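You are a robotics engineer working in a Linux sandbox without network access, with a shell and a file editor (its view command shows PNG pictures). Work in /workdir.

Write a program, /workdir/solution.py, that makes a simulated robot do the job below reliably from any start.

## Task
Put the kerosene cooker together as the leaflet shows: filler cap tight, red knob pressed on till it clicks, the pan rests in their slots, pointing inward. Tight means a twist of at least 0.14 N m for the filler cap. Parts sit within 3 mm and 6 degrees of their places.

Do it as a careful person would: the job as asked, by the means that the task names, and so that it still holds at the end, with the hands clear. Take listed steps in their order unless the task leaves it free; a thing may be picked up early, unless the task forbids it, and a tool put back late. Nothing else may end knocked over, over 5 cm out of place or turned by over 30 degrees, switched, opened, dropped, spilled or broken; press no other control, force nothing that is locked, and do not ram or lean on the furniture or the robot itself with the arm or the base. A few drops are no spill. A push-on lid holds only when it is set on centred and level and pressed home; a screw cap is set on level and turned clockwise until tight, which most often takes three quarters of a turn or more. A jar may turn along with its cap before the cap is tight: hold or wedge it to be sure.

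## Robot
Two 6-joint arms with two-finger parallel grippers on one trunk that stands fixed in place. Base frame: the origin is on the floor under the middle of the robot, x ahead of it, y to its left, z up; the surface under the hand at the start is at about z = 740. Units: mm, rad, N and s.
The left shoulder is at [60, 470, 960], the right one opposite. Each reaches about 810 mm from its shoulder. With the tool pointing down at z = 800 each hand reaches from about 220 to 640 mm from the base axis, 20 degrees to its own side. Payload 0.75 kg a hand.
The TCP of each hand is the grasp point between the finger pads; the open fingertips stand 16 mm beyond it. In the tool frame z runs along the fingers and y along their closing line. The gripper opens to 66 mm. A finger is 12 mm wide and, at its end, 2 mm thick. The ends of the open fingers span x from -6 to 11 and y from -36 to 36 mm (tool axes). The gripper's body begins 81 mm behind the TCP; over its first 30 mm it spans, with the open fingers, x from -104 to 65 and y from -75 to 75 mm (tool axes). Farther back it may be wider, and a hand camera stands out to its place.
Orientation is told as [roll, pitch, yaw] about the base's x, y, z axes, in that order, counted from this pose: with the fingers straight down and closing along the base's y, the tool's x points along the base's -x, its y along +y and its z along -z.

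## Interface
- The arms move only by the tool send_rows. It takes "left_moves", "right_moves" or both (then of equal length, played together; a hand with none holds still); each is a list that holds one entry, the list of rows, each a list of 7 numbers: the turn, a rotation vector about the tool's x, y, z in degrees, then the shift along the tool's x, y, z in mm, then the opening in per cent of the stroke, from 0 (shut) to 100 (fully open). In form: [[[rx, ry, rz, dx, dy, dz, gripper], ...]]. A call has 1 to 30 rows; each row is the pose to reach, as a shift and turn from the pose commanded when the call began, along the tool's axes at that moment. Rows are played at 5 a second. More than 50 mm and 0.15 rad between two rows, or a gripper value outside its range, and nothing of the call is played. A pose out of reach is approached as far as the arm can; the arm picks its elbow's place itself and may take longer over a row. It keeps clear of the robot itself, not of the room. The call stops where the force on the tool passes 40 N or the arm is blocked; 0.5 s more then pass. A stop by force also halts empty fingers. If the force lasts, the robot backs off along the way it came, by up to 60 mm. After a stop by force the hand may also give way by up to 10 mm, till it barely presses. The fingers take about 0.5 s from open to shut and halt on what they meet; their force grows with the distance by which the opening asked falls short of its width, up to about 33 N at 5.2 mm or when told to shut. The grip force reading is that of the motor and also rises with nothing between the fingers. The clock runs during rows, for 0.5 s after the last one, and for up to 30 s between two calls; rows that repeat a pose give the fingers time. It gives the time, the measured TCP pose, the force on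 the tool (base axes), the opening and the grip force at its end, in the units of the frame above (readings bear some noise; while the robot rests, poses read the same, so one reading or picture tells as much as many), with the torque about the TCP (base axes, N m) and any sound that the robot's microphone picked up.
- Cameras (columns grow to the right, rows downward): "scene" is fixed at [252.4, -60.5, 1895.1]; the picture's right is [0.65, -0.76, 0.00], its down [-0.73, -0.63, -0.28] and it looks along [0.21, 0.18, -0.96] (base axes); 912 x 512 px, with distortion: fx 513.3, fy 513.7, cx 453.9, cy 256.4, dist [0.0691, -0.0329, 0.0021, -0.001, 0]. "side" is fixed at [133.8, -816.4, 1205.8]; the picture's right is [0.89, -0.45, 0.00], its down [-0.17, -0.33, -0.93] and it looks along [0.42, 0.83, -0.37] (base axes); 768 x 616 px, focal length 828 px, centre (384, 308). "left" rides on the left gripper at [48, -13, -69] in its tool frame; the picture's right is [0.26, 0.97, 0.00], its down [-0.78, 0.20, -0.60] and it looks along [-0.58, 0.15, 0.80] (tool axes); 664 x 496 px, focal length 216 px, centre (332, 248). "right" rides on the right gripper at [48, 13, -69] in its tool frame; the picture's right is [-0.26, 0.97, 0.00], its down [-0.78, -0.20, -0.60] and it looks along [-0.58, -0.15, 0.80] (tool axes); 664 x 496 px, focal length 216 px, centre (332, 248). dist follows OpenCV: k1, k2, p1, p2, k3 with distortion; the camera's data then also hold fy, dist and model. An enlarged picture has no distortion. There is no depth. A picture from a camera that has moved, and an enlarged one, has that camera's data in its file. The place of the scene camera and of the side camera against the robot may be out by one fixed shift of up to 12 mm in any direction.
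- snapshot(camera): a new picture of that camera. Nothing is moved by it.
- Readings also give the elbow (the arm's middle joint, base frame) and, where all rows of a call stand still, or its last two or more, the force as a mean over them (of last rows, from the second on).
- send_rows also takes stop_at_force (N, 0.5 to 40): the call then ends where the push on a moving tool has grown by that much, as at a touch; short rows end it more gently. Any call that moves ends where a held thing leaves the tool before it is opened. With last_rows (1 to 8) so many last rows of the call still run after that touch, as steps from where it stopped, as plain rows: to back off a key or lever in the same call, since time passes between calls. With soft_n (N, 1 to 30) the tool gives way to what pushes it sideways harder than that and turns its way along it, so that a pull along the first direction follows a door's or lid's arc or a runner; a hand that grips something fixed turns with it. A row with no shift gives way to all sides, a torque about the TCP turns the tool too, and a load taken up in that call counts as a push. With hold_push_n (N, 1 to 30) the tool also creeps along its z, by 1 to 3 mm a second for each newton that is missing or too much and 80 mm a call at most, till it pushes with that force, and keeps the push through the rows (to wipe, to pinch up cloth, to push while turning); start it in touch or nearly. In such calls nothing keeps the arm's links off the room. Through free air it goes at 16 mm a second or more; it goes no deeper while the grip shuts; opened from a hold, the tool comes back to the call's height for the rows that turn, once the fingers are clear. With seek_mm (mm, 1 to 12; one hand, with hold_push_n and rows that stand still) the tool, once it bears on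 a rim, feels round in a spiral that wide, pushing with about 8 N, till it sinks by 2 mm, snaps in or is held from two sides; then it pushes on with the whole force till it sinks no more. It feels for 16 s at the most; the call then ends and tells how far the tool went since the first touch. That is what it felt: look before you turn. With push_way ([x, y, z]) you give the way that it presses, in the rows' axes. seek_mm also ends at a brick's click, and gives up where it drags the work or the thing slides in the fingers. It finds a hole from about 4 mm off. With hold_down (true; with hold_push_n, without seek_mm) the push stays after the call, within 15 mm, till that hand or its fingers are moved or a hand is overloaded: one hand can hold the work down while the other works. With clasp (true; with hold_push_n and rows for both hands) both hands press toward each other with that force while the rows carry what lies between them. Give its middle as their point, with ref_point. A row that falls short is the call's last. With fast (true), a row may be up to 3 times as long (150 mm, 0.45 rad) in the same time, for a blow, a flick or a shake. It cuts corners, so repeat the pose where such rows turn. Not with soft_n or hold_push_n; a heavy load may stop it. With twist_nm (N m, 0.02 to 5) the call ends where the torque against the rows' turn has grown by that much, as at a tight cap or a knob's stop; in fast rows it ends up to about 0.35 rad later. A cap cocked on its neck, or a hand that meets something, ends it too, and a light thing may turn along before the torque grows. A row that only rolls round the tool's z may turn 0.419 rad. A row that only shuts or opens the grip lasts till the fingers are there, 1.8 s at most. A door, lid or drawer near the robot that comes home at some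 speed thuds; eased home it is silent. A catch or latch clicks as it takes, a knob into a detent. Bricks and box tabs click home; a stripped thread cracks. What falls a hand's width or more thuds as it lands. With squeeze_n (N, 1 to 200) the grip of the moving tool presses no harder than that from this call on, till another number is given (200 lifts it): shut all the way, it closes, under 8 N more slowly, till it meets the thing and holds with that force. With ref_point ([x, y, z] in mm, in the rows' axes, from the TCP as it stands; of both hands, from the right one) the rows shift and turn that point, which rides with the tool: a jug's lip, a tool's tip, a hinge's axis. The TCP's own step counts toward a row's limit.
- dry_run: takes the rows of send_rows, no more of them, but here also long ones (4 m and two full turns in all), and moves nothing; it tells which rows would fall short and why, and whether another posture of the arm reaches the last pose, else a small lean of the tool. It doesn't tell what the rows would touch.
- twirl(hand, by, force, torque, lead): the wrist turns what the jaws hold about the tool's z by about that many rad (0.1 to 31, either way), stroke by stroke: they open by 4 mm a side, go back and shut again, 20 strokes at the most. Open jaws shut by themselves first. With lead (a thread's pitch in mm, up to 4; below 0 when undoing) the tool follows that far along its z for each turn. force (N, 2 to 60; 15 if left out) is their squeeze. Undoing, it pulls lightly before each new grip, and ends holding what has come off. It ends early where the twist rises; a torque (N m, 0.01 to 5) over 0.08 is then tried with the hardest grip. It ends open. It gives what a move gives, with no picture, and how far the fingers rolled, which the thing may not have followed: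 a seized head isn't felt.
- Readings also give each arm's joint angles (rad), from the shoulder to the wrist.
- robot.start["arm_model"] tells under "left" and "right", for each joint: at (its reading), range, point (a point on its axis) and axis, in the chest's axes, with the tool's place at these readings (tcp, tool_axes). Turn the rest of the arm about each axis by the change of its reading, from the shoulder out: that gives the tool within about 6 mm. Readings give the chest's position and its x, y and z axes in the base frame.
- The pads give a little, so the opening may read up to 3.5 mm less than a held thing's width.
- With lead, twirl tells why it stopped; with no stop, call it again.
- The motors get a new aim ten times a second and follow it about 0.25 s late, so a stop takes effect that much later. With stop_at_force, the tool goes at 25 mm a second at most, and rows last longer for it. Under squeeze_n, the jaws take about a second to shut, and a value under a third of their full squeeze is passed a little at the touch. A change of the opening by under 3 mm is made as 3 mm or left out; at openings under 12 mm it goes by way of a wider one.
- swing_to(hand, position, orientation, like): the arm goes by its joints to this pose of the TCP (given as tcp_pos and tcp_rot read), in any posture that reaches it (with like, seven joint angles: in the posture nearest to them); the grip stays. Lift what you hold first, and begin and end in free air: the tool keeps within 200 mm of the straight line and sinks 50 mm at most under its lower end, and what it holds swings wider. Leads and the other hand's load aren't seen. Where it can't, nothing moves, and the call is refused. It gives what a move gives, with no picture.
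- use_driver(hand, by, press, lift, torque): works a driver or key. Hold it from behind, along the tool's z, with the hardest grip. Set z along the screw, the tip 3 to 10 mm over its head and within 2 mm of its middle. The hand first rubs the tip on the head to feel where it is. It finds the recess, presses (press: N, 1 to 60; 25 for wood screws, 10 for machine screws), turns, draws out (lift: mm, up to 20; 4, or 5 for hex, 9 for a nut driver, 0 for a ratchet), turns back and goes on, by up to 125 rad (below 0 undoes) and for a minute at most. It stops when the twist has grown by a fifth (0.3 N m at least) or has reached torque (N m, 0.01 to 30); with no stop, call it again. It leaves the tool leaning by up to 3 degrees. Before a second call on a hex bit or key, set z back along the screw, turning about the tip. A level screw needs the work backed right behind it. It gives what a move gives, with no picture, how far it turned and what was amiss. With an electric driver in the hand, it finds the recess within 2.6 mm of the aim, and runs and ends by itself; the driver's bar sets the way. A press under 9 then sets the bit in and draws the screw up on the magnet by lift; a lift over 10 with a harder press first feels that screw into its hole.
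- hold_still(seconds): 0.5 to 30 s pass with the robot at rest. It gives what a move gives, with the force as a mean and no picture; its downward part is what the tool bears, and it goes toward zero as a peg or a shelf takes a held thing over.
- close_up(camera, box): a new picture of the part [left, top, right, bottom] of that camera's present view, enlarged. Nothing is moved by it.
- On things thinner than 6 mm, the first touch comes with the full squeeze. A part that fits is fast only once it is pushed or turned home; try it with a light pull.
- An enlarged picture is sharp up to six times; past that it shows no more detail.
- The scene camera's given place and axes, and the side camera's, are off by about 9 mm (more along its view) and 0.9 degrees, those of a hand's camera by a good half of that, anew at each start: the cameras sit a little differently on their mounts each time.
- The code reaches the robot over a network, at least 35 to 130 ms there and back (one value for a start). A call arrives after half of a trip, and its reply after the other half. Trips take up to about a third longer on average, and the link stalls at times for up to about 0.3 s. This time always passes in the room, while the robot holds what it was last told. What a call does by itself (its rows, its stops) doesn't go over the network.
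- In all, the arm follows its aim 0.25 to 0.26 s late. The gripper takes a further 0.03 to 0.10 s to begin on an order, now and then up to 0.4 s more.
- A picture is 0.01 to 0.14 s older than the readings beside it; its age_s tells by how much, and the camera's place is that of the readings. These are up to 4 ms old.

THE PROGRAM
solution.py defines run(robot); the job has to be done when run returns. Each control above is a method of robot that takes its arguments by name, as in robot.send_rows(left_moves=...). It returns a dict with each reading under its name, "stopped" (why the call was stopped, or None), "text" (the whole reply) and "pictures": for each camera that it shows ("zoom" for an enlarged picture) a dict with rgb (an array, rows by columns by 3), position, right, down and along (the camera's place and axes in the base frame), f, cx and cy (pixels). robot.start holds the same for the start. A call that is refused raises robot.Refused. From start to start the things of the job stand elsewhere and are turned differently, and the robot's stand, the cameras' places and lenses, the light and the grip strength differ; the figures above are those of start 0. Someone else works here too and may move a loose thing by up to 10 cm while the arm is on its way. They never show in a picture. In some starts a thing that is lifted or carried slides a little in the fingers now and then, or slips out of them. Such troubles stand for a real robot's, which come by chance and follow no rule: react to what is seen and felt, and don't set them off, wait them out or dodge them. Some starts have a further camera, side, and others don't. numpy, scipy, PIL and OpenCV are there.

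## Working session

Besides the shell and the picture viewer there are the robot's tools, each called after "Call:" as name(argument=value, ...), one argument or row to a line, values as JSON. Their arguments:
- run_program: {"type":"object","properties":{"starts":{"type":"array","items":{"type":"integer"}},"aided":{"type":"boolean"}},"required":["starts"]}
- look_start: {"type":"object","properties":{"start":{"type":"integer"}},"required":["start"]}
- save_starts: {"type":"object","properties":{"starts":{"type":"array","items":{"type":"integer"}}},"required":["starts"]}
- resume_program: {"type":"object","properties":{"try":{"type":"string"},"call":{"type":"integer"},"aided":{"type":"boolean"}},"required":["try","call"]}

Start 0 reads:
t: 0.0
left_tcp_pos: [294.3, 196.7, 1094.9]
left_tcp_rot: [0.016, 0.016, -0.002]
left_wrist_force: [-0.3, 0.2, -0.7]
left_wrist_torque: [-0.08, -0.03, 0.01]
left_grip_width: 66.0
left_finger_force: 0.1
left_joint angles: [0.86, 0.024, 0.0, 1.426, 0.002, 1.714, 0.859]
left_elbow: [102.8, 419.0, 1258.0]
right_tcp_pos: [283.8, -52.5, 1055.1]
right_tcp_rot: [-0.019, 0.013, 0.007]
right_wrist_force: [0.9, -0.4, -0.1]
right_wrist_torque: [-0.01, -0.01, 0.02]
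right_grip_width: 66.0
right_finger_force: 0.0
right_joint angles: [1.079, 0.443, 0.0, 0.963, 0.002, 1.759, 1.07]
right_elbow: [146.1, -309.0, 1206.0]
chest position: [-0.2, 0.1, 960.2]
chest axes: [[1.0, 0.0, 0.0], [0.0, 1.0, 0.0], [0.0, 0.0, 1.0]]
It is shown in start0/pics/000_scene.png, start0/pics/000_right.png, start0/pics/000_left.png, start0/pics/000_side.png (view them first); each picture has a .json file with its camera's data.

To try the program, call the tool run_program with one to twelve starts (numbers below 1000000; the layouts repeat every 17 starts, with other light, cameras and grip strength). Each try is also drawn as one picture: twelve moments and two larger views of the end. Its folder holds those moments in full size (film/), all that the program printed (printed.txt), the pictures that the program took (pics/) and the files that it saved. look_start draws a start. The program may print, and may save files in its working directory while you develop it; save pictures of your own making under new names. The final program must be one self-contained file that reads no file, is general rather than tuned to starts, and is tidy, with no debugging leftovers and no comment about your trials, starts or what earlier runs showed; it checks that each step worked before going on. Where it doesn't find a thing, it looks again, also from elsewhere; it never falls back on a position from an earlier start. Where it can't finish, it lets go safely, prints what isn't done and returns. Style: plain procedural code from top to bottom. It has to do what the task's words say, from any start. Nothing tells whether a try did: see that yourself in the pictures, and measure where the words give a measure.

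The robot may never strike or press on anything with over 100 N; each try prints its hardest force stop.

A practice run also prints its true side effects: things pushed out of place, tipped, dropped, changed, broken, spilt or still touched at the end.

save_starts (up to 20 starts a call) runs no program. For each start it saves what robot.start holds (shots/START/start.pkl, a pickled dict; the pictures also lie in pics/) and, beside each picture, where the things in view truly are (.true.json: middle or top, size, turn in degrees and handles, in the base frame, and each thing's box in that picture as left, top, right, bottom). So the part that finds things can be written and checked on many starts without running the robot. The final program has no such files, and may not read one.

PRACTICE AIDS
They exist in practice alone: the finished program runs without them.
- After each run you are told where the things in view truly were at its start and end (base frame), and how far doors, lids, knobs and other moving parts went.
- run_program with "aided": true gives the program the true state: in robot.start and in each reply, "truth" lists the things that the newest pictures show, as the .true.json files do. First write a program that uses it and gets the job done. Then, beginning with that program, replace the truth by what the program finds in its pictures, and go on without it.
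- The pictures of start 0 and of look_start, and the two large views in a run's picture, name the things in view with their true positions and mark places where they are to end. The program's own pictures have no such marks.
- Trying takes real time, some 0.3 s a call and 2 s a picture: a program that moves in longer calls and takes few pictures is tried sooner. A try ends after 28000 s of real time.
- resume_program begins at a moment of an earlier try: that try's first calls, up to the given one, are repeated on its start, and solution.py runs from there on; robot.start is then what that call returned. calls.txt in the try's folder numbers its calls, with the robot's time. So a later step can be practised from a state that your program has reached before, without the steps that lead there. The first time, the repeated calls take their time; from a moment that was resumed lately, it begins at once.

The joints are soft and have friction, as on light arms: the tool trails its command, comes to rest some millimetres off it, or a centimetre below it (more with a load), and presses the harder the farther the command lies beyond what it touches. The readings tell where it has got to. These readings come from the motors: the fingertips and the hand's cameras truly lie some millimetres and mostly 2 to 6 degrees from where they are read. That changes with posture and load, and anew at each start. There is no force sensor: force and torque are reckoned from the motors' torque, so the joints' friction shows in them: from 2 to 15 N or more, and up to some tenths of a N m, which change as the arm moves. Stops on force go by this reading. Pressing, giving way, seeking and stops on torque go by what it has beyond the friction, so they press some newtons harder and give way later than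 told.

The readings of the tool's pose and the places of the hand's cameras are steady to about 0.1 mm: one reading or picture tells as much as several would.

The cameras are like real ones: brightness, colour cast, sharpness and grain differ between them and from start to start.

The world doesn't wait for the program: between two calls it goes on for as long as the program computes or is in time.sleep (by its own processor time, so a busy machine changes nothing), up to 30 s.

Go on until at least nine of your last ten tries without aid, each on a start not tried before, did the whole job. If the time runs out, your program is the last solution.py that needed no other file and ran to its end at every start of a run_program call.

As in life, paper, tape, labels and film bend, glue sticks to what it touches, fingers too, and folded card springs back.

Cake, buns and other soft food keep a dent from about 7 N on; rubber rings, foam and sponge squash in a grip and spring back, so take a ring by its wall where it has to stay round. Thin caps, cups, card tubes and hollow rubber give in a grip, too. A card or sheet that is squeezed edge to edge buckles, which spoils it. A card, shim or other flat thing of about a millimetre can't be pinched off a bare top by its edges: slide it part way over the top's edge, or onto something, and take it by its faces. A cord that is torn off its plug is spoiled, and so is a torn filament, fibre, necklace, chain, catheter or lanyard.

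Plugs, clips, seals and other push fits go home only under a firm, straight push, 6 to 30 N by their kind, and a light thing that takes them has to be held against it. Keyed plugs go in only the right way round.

```bash
cd /workdir; ls -laR . | head -60; cat start0/pics/*.json; nproc; free -g; python3 -c "import cv2, scipy, numpy, PIL; print(cv2.__version__, scipy.__version__, numpy.__version__, PIL.__version__)"; python3 --version
```

```text
.:
total 16
drwxr-xr-x  4 agent agent 4096 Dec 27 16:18 .
drwxr-xr-x 22 root  root  4096 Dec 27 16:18 ..
drwxr-xr-x  2 agent agent 4096 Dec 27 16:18 pics
drwxr-xr-x  3 agent agent 4096 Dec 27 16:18 start0

./pics:
total 8
drwxr-xr-x 2 agent agent 4096 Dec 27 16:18 .
drwxr-xr-x 4 agent agent 4096 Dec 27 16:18 ..

./start0:
total 12
drwxr-xr-x 3 agent agent 4096 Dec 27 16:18 .
drwxr-xr-x 4 agent agent 4096 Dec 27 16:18 ..
drwxr-xr-x 2 agent agent 4096 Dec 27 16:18 pics

./start0/pics:
total 2240
drwxr-xr-x 2 agent agent   4096 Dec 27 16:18 .
drwxr-xr-x 3 agent agent   4096 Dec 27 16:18 ..
-rw-r--r-- 1 agent agent    194 Jan  1  1970 000_left.json
-rw-r--r-- 1 agent agent 476914 Jan  1  1970 000_left.png
-rw-r--r-- 1 agent agent    198 Jan  1  1970 000_right.json
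-rw-r--r-- 1 agent agent 471798 Jan  1  1970 000_right.png
-rw-r--r-- 1 agent agent    273 Jan  1  1970 000_scene.json
-rw-r--r-- 1 agent agent 694946 Jan  1  1970 000_scene.png
-rw-r--r-- 1 agent agent    197 Jan  1  1970 000_side.json
-rw-r--r-- 1 agent agent 617262 Jan  1  1970 000_side.png
{"position": [247.4, 183.2, 1165.2], "right": [-0.2535, 0.9672, 0.018], "down": [0.7855, 0.195, 0.5874], "along": [0.5646, 0.1631, -0.8092], "f": 216.5, "cx": 332.0, "cy": 248.0, "age_s": 0.087}{"position": [237.4, -39.4, 1123.9], "right": [0.2489, 0.9683, -0.0237], "down": [0.7843, -0.1871, 0.5915], "along": [0.5684, -0.1658, -0.8059], "f": 216.5, "cx": 332.0, "cy": 248.0, "age_s": 0.117}{"position": [252.4, -60.5, 1895.1], "right": [0.654, -0.7565, 0.0], "down": [-0.7271, -0.6286, -0.2759], "along": [0.2087, 0.1804, -0.9612], "f": 513.3, "cx": 453.9, "cy": 256.4, "fy": 513.7, "dist": [0.0691, -0.0329, 0.0021, -0.001, 0], "model": "radial", "age_s": 0.102}{"position": [133.8, -816.4, 1205.8], "right": [0.8919, -0.4523, 0.0], "down": [-0.1666, -0.3285, -0.9297], "along": [0.4205, 0.8292, -0.3683], "f": 828.2, "cx": 384.0, "cy": 308.0, "age_s": 0.098}2
               total        used        free      shared  buff/cache   available
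Mem:               3           0           3           0           0           3
Swap:              0           0           0
4.12.0 1.16.1 2.3.5 12.3.0
Python 3.13.15
```

View /workdir/start0/pics/000_scene.png

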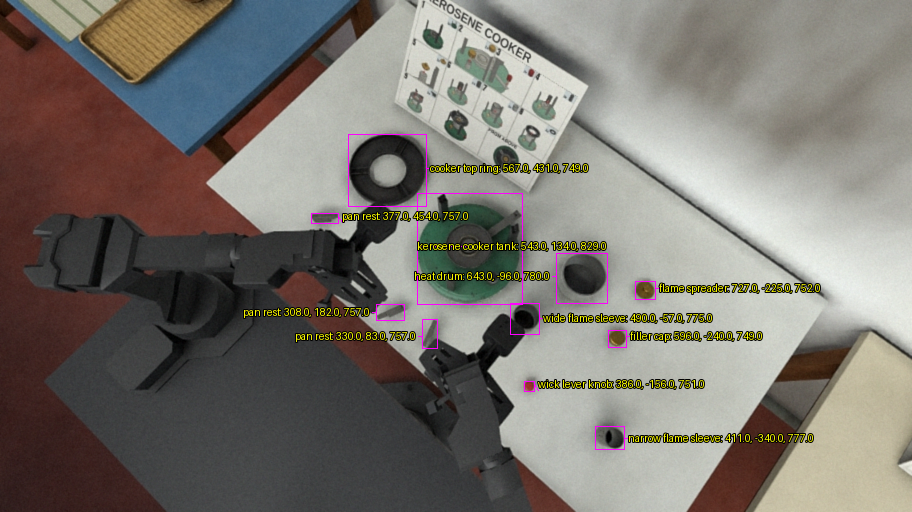

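View /workdir/start0/pics/000_right.png

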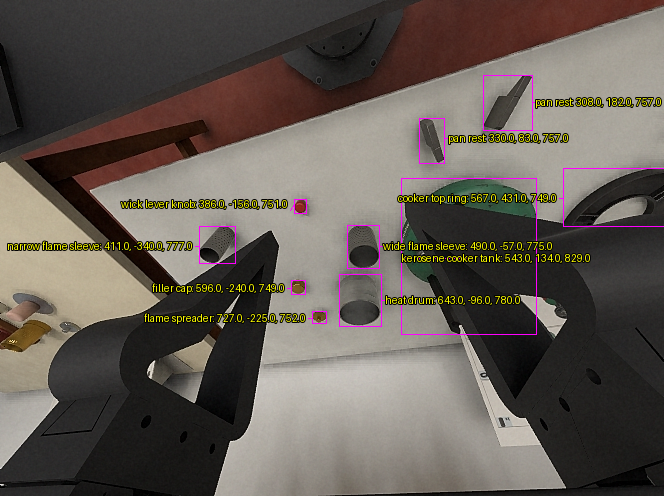

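View /workdir/start0/pics/000_left.png

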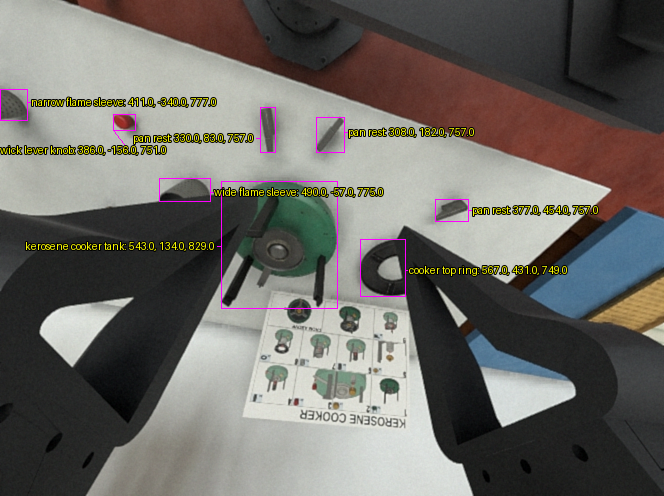

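View /workdir/start0/pics/000_side.png

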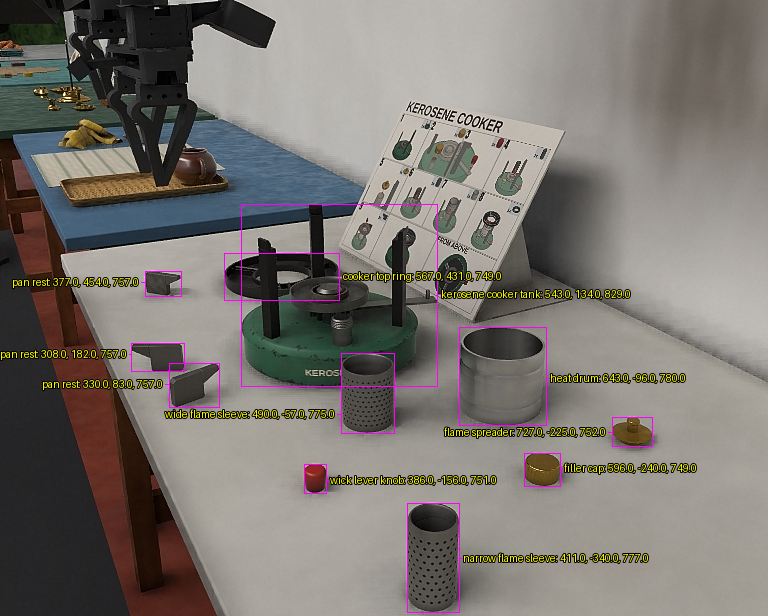

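Call:
save_starts(
  starts=[0,1,2,3,4,5,6,7,8,9,10,11,12,13,14,15,16],
)

```text
shots/0: start.pkl, pics/000_scene.true.json, pics/000_right.true.json, pics/000_left.true.json, pics/000_side.true.json
shots/1: start.pkl, pics/000_scene.true.json, pics/000_right.true.json, pics/000_left.true.json, pics/000_side.true.json
shots/2: start.pkl, pics/000_scene.true.json, pics/000_right.true.json, pics/000_left.true.json, pics/000_side.true.json
shots/3: start.pkl, pics/000_scene.true.json, pics/000_right.true.json, pics/000_left.true.json, pics/000_side.true.json
shots/4: start.pkl, pics/000_scene.true.json, pics/000_right.true.json, pics/000_left.true.json, pics/000_side.true.json
shots/5: start.pkl, pics/000_scene.true.json, pics/000_right.true.json, pics/000_left.true.json, pics/000_side.true.json
shots/6: start.pkl, pics/000_scene.true.json, pics/000_right.true.json, pics/000_left.true.json, pics/000_side.true.json
shots/7: start.pkl, pics/000_scene.true.json, pics/000_right.true.json, pics/000_left.true.json, pics/000_side.true.json
shots/8: start.pkl, pics/000_scene.true.json, pics/000_right.true.json, pics/000_left.true.json, pics/000_side.true.json
shots/9: start.pkl, pics/000_scene.true.json, pics/000_right.true.json, pics/000_left.true.json, pics/000_side.true.json
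shots/10: start.pkl, pics/000_scene.true.json, pics/000_right.true.json, pics/000_left.true.json, pics/000_side.true.json
shots/11: start.pkl, pics/000_scene.true.json, pics/000_right.true.json, pics/000_left.true.json, pics/000_side.true.json
shots/12: start.pkl, pics/000_scene.true.json, pics/000_right.true.json, pics/000_left.true.json, pics/000_side.true.json
shots/13: start.pkl, pics/000_scene.true.json, pics/000_right.true.json, pics/000_left.true.json, pics/000_side.true.json
shots/14: start.pkl, pics/000_scene.true.json, pics/000_right.true.json, pics/000_left.true.json, pics/000_side.true.json
shots/15: start.pkl, pics/000_scene.true.json, pics/000_right.true.json, pics/000_left.true.json, pics/000_side.true.json
shots/16: start.pkl, pics/000_scene.true.json, pics/000_right.true.json, pics/000_left.true.json, pics/000_side.true.json
```

```bash
cd /workdir; cat > solution.py <<'EOF'
import numpy as np
from PIL import Image
def run(robot):
    print({k:v for k,v in robot.start.items() if k not in ('pictures',)})
    print([m for m in dir(robot) if not m.startswith('_')])
    r = robot.close_up(camera='side', box=[330,90,580,330])
    print(r['text'])
    r = robot.close_up(camera='side', box=[380,95,500,200])
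    r = robot.close_up(camera='side', box=[460,110,580,215])
    r = robot.close_up(camera='side', box=[335,170,455,275])
    r = robot.close_up(camera='side', box=[420,190,540,325])
    r = robot.close_up(camera='scene', box=[385,0,595,200])
    r = robot.close_up(camera='side', box=[230,190,450,400])
    r = robot.close_up(camera='scene', box=[400,180,540,320])
    r = robot.close_up(camera='scene', box=[335,120,440,220])
    r = robot.close_up(camera='side', box=[120,320,240,420])
    r = robot.close_up(camera='side', box=[510,400,670,500])
    r = robot.close_up(camera='left', box=[230,280,420,440])
    print(r['text'])
    print({k:(v if k!='rgb' else v.shape) for k,v in r['pictures']['zoom'].items()})
EOF
```

```text
(no output)
```

Call:
run_program(
  starts=[0],
  aided=true,
)

```text
start 0: the program ran to its end; ended at 2 s after 12 calls; force stops 0; side effects: none; picture: runs/002_start0/film.png
truly, at the start (base frame, mm): kerosene cooker tank middle [543.0, 134.0, 829.0], turned -13.0 degrees; narrow flame sleeve middle [411.0, -340.0, 777.0], turned -26.0 degrees; flame spreader middle [727.0, -225.0, 752.0], turned -47.0 degrees; wide flame sleeve middle [490.0, -57.0, 775.0], turned -86.0 degrees; heat drum middle [643.0, -96.0, 780.0], turned -105.0 degrees; cooker top ring middle [567.0, 431.0, 749.0], turned 104.0 degrees; pan rest middle [377.0, 454.0, 757.0], turned 131.0 degrees; pan rest middle [330.0, 83.0, 757.0], turned -164.0 degrees; pan rest middle [308.0, 182.0, 757.0], turned -25.0 degrees; filler cap middle [596.0, -240.0, 749.0], turned -21.0 degrees; wick lever knob middle [386.0, -156.0, 751.0], turned -19.0 degrees
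truly, at the end (base frame, mm): kerosene cooker tank middle [543.0, 134.0, 829.0], turned -13.0 degrees; narrow flame sleeve middle [411.0, -340.0, 777.0], turned -26.0 degrees; flame spreader middle [727.0, -225.0, 752.0], turned -47.0 degrees; wide flame sleeve middle [490.0, -57.0, 775.0], turned -86.0 degrees; heat drum middle [643.0, -96.0, 780.0], turned -105.0 degrees; cooker top ring middle [567.0, 431.0, 749.0], turned 104.0 degrees; pan rest middle [377.0, 454.0, 757.0], turned 131.0 degrees; pan rest middle [330.0, 83.0, 757.0], turned -164.0 degrees; pan rest middle [308.0, 182.0, 757.0], turned -25.0 degrees; filler cap middle [596.0, -240.0, 749.0], turned -21.0 degrees; wick lever knob middle [386.0, -156.0, 751.0], turned -19.0 degrees
'yaw': 131.0, 'tilt': 0, 'foot_top_z': [740.0, 775.0]}, {'name': 'pan rest', 'centre': [330.0, 83.0, 757.0], 'size': [62.0, 10.0, 35.0], 'yaw': -164.0, 'tilt': 0, 'foot_top_z': [740.0, 775.0]}, {'name': 'pan rest', 'centre': [308.0, 182.0, 757.0], 'size': [62.0, 10.0, 35.0], 'yaw': -25.0, 'tilt': 0, 'foot_top_z': [740.0, 775.0]}, {'name': 'filler cap', 'centre': [596.0, -240.0, 749.0], 'size': [34.0, 34.0, 18.0], 'yaw': -21.0, 'tilt': 0, 'foot_top_z': [740.0, 758.0]}, {'name': 'wick lever knob', 'centre': [386.0, -156.0, 751.0], 'size': [22.0, 22.0, 22.0], 'yaw': -19.0, 'tilt': 0, 'foot_top_z': [740.0, 762.0]}], 'arm_model': {'left': {'at': [0.86115, 0.02391, 0.0, 1.42663, 0.00192, 1.71356, 0.85783], 'range': [[-3.05433, 3.05433], [-1.81514, 1.22173], [0.0, 0.0], [0.03491, 3.10669], [-3.05433, 3.05433], [-1.8326, 2.19911], [-3.05433, 3.05433]], 'point': [[60.0, 470.0, -48.0], [60.0, 470.0, 0.0], [60.0, 470.0, 0.0], [103.5, 419.4, 298.5], [232.8, 268.8, 322.5], [297.5, 193.5, 334.5], [295.9, 195.1, 229.8]], 'axis': [[0.0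, 0.0, -1.0], [0.7586, 0.6516, 0.0], [0.0, 0.0, 0.0], [0.7586, 0.6516, 0.0], [-0.6469, 0.7531, -0.12], [0.7587, 0.6514, -0.0018], [0.016, -0.0159, 0.9997]], 'slides': [False, False, False, False, False, False, False], 'tcp': [294.4, 196.6, 134.8], 'tool_axes': [[-0.9999, 0.0026, 0.0153], [0.0028, 0.9999, 0.0158], [-0.0152, 0.0158, -0.9998]]}, 'right': {'at': [1.07861, 0.44279, 0.0, 0.9629, 0.00122, 1.75912, 1.07058], 'range': [[-3.05433, 3.05433], [-1.81514, 1.22173], [0.0, 0.0], [0.03491, 3.10669], [-3.05433, 3.05433], [-1.8326, 2.19911], [-3.05433, 3.05433]], 'point': [[60.0, -470.0, -48.1], [60.0, -470.0, 0.0], [60.0, -470.0, 0.0], [146.2, -309.3, 245.5], [239.4, -135.4, 278.4], [286.1, -48.5, 294.8], [284.8, -50.6, 190.1]], 'axis': [[0.0, 0.0, 1.0], [-0.8813, 0.4726, 0.0], [0.0, 0.0, 0.0], [-0.8813, 0.4726, 0.0], [0.4662, 0.8693, 0.1643], [-0.8814, 0.4725, 0.0011], [-0.012, -0.02, -0.9997]], 'slides': [False, False, False, False, False, False, False], 'tcp': [283.7, -52.5, 95.1], 'tool_axes': [[-0.9999, -0.0072, 0.0114], [-0.0074, 0.9998, -0.0199], [-0.0112, -0.02, -0.9997]]}}}
['Refused', 'start']
2.57 times; it has an f, cx and cy of its own
3.10 times; it has an f, cx and cy of its own
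{'position': array([ 247.1,  183.4, 1165.3]), 'right': array([-0.2534,  0.9672,  0.0204]), 'down': array([0.7865, 0.1937, 0.5865]), 'along': array([ 0.5632,  0.1647, -0.8097]), 'f': 671.2, 'cx': 353.7, 'cy': -99.2, 'age_s': 0.099, 'rgb': (496, 664, 3)}
```

```bash
cd /workdir; ls -R runs | head -70; cat runs/002_start0/calls.txt; head -c 5000 runs/002_start0/printed.txt; cat shots/0/pics/000_scene.true.json; ls shots/*/pics | head -40
```

```text
runs:
002_start0

runs/002_start0:
calls.txt
film
film.png
pics
printed.txt
solution.py

runs/002_start0/film:
00_0s.png
01_0s.png
02_0s.png
03_0s.png
04_0s.png
05_0s.png
06_2s.png
07_2s.png
08_2s.png
09_2s.png
10_2s.png
11_2s.png

runs/002_start0/pics:
000_left.json
000_left.png
000_right.json
000_right.png
000_scene.json
000_scene.png
000_side.json
000_side.png
001_zoom.json
001_zoom.png
002_zoom.json
002_zoom.png
003_zoom.json
003_zoom.png
004_zoom.json
004_zoom.png
005_zoom.json
005_zoom.png
006_zoom.json
006_zoom.png
007_zoom.json
007_zoom.png
008_zoom.json
008_zoom.png
009_zoom.json
009_zoom.png
010_zoom.json
010_zoom.png
011_zoom.json
011_zoom.png
012_zoom.json
012_zoom.png
1 0.2 s close_up
2 0.3 s close_up
3 0.5 s close_up
4 0.6 s close_up
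5 0.8 s close_up
6 0.9 s close_up
7 1.1 s close_up
8 1.2 s close_up
9 1.4 s close_up
10 1.5 s close_up
11 1.7 s close_up
12 1.8 s close_up
{'stopped': None, 'text': 't: 0.0\nleft_tcp_pos: [294.3, 196.7, 1094.9]\nleft_tcp_rot: [0.016, 0.016, -0.002]\nleft_wrist_force: [-0.3, 0.2, -0.7]\nleft_wrist_torque: [-0.08, -0.03, 0.01]\nleft_grip_width: 66.0\nleft_finger_force: 0.1\nleft_joint angles: [0.86, 0.024, 0.0, 1.426, 0.002, 1.714, 0.859]\nleft_elbow: [102.8, 419.0, 1258.0]\nright_tcp_pos: [283.8, -52.5, 1055.1]\nright_tcp_rot: [-0.019, 0.013, 0.007]\nright_wrist_force: [0.9, -0.4, -0.1]\nright_wrist_torque: [-0.01, -0.01, 0.02]\nright_grip_width: 66.0\nright_finger_force: 0.0\nright_joint angles: [1.079, 0.443, 0.0, 0.963, 0.002, 1.759, 1.07]\nright_elbow: [146.1, -309.0, 1206.0]\nchest position: [-0.2, 0.1, 960.2]\nchest axes: [[1.0, 0.0, 0.0], [0.0, 1.0, 0.0], [0.0, 0.0, 1.0]]', 't': 0.0, 'left_tcp_pos': [294.3, 196.7, 1094.9], 'left_tcp_rot': [0.016, 0.016, -0.002], 'left_wrist_force': [-0.3, 0.2, -0.7], 'left_wrist_torque': [-0.08, -0.03, 0.01], 'left_grip_width': 66.0, 'left_finger_force': 0.1, 'left_joint angles': [0.86, 0.024, 0.0, 1.426, 0.002, 1.714, 0.859], 'left_elbow': [102.8, 419.0, 1258.0], 'right_tcp_pos': [283.8, -52.5, 1055.1], 'right_tcp_rot': [-0.019, 0.013, 0.007], 'right_wrist_force': [0.9, -0.4, -0.1], 'right_wrist_torque': [-0.01, -0.01, 0.02], 'right_grip_width': 66.0, 'right_finger_force': 0.0, 'right_joint angles': [1.079, 0.443, 0.0, 0.963, 0.002, 1.759, 1.07], 'right_elbow': [146.1, -309.0, 1206.0], 'chest position': [-0.2, 0.1, 960.2], 'chest axes': [[1.0, 0.0, 0.0], [0.0, 1.0, 0.0], [0.0, 0.0, 1.0]], 'truth': [{'name': 'kerosene cooker tank', 'centre': [543.0, 134.0, 829.0], 'size': [263.0, 234.0, 177.0], 'yaw': -13.0, 'tilt': 0, 'foot_top_z':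 [740.0, 917.0]}, {'name': 'narrow flame sleeve', 'centre': [411.0, -340.0, 777.0], 'size': [40.0, 40.0, 75.0], 'yaw': -26.0, 'tilt': 0, 'foot_top_z': [740.0, 815.0]}, {'name': 'flame spreader', 'centre': [727.0, -225.0, 752.0], 'size': [42.0, 42.0, 24.0], 'yaw': -47.0, 'tilt': 0, 'foot_top_z': [740.0, 764.0]}, {'name': 'wide flame sleeve', 'centre': [490.0, -57.0, 775.0], 'size': [58.0, 58.0, 70.0], 'yaw': -86.0, 'tilt': 0, 'foot_top_z': [740.0, 810.0]}, {'name': 'heat drum', 'centre': [643.0, -96.0, 780.0], 'size': [96.0, 96.0, 80.0], 'yaw': -105.0, 'tilt': 0, 'foot_top_z': [740.0, 820.0]}, {'name': 'cooker top ring', 'centre': [567.0, 431.0, 749.0], 'size': [188.0, 188.0, 18.0], 'yaw': 104.0, 'tilt': 0, 'foot_top_z': [740.0, 758.0]}, {'name': 'pan rest', 'centre': [377.0, 454.0, 757.0], 'size': [62.0, 10.0, 35.0], 'yaw': 131.0, 'tilt': 0, 'foot_top_z': [740.0, 775.0]}, {'name': 'pan rest', 'centre': [330.0, 83.0, 757.0], 'size': [62.0, 10.0, 35.0], 'yaw': -164.0, 'tilt': 0, 'foot_top_z': [740.0, 775.0]}, {'name': 'pan rest', 'centre': [308.0, 182.0, 757.0], 'size': [62.0, 10.0, 35.0], 'yaw': -25.0, 'tilt': 0, 'foot_top_z': [740.0, 775.0]}, {'name': 'filler cap', 'centre': [596.0, -240.0, 749.0], 'size': [34.0, 34.0, 18.0], 'yaw': -21.0, 'tilt': 0, 'foot_top_z': [740.0, 758.0]}, {'name': 'wick lever knob', 'centre': [386.0, -156.0, 751.0], 'size': [22.0, 22.0, 22.0], 'yaw': -19.0, 'tilt': 0, 'foot_top_z': [740.0, 762.0]}], 'arm_model': {'left': {'at': [0.86115, 0.02391, 0.0, 1.42663, 0.00192, 1.71356, 0.85783], 'range': [[-3.05433, 3.05433], [-1.81514, 1.22173], [0.0, 0.0], [0.03491, 3.10669], [-3.05433, 3.05433], [-1.8326, 2.19911], [-3.05433, 3.05433]], 'point': [[60.0, 470.0, -48.0], [60.0, 470.0, 0.0], [60.0, 470.0, 0.0], [103.5, 419.4, 298.5], [232.8, 268.8, 322.5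], [297.5, 193.5, 334.5], [295.9, 195.1, 229.8]], 'axis': [[0.0, 0.0, -1.0], [0.7586, 0.6516, 0.0], [0.0, 0.0, 0.0], [0.7586, 0.6516, 0.0], [-0.6469, 0.7531, -0.12], [0.7587, 0.6514, -0.0018], [0.016, -0.0159, 0.9997]], 'slides': [False, False, False, False, False, False, False], 'tcp': [294.4, 196.6, 134.8], 'tool_axes': [[-0.9999, 0.0026, 0.0153], [0.0028, 0.9999, 0.0158], [-0.0152, 0.0158, -0.9998]]}, 'right': {'at': [1.07861, 0.44279, 0.0, 0.9629, 0.00122, 1.75912, 1.07058], 'range': [[-3.05433, 3.05433], [-1.81514, 1.22173], [0.0, 0.0], [0.03491, 3.10669], [-3.05433, 3.05433], [-1.8326, 2.19911], [-3.05433, 3.05433]], 'point': [[60.0, -470.0, -48.1], [60.0, -470.0, 0.0], [60.0, -470.0, 0.0], [146.2, -309.3, 245.5], [239.4, -135.4, 278.4], [286.1, -48.5, 294.8], [284.8, -50.6, 190.1]], 'axis': [[0.0, 0.0, 1.0], [-0.8813, 0.4726, 0.0], [0.0, 0.0, 0.0], [-0.8813, 0.4726, 0.0], [0.4662, 0.8693, 0.1643], [-0.8814, 0.4725, 0.0011], [-0.012, -0.02, -0.9997]], 'slides': [False, False, False, False, False, False, False], 'tcp': [283.7, -52.5, 95.1], 'tool_axes': [[-0.9999, -0.0072, 0.0114], [-0.0074, 0.9998, -0.0199], [-0.0112, -0.02, -0.9997]]}}}
['Refused', 'start']
2.57 times; it has an f, cx and cy of its own
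3.10 times; it has an f, cx and cy of its own
{'position': array([ 247.1,  183.4, 1165.3]), 'right': array([-0.2534,  0.9672,  0.0204]), 'down': array([0.7865, 0.1937, 0.5865]), 'along': array([ 0.5632,  0.1647, -0.8097]), 'f': 671.2, 'cx': 353.7, 'cy': -99.2, 'age_s': 0.099, 'rgb': (496, 664, 3)}
{"time_s": 0.0, "things": [{"name": "kerosene cooker tank", "centre": [543.0, 134.0, 829.0], "size": [263.0, 234.0, 177.0], "yaw": -13.0, "tilt": 0, "foot_top_z": [740.0, 917.0], "box": [417, 193, 522, 304]}, {"name": "narrow flame sleeve", "centre": [411.0, -340.0, 777.0], "size": [40.0, 40.0, 75.0], "yaw": -26.0, "tilt": 0, "foot_top_z": [740.0, 815.0], "box": [595, 426, 624, 449]}, {"name": "flame spreader", "centre": [727.0, -225.0, 752.0], "size": [42.0, 42.0, 24.0], "yaw": -47.0, "tilt": 0, "foot_top_z": [740.0, 764.0], "box": [635, 281, 655, 299]}, {"name": "wide flame sleeve", "centre": [490.0, -57.0, 775.0], "size": [58.0, 58.0, 70.0], "yaw": -86.0, "tilt": 0, "foot_top_z": [740.0, 810.0], "box": [510, 303, 539, 334]}, {"name": "heat drum", "centre": [643.0, -96.0, 780.0], "size": [96.0, 96.0, 80.0], "yaw": -105.0, "tilt": 0, "foot_top_z": [740.0, 820.0], "box": [556, 253, 607, 303]}, {"name": "cooker top ring", "centre": [567.0, 431.0, 749.0], "size": [188.0, 188.0, 18.0], "yaw": 104.0, "tilt": 0, "foot_top_z": [740.0, 758.0], "box": [348, 134, 426, 206]}, {"name": "pan rest", "centre": [377.0, 454.0, 757.0], "size": [62.0, 10.0, 35.0], "yaw": 131.0, "tilt": 0, "foot_top_z": [740.0, 775.0], "box": [311, 213, 338, 223]}, {"name": "pan rest", "centre": [330.0, 83.0, 757.0], "size": [62.0, 10.0, 35.0], "yaw": -164.0, "tilt": 0, "foot_top_z": [740.0, 775.0], "box": [422, 319, 437, 348]}, {"name": "pan rest", "centre": [308.0, 182.0, 757.0], "size": [62.0, 10.0, 35.0], "yaw":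 -25.0, "tilt": 0, "foot_top_z": [740.0, 775.0], "box": [376, 304, 404, 320]}, {"name": "filler cap", "centre": [596.0, -240.0, 749.0], "size": [34.0, 34.0, 18.0], "yaw": -21.0, "tilt": 0, "foot_top_z": [740.0, 758.0], "box": [608, 330, 626, 347]}, {"name": "wick lever knob", "centre": [386.0, -156.0, 751.0], "size": [22.0, 22.0, 22.0], "yaw": -19.0, "tilt": 0, "foot_top_z": [740.0, 762.0], "box": [524, 381, 534, 391]}]}shots/0/pics:
000_left.json
000_left.png
000_left.true.json
000_right.json
000_right.png
000_right.true.json
000_scene.json
000_scene.png
000_scene.true.json
000_side.json
000_side.png
000_side.true.json

shots/1/pics:
000_left.json
000_left.png
000_left.true.json
000_right.json
000_right.png
000_right.true.json
000_scene.json
000_scene.png
000_scene.true.json
000_side.json
000_side.png
000_side.true.json

shots/10/pics:
000_left.json
000_left.png
000_left.true.json
000_right.json
000_right.png
000_right.true.json
000_scene.json
000_scene.png
000_scene.true.json
000_side.json
000_side.png
```

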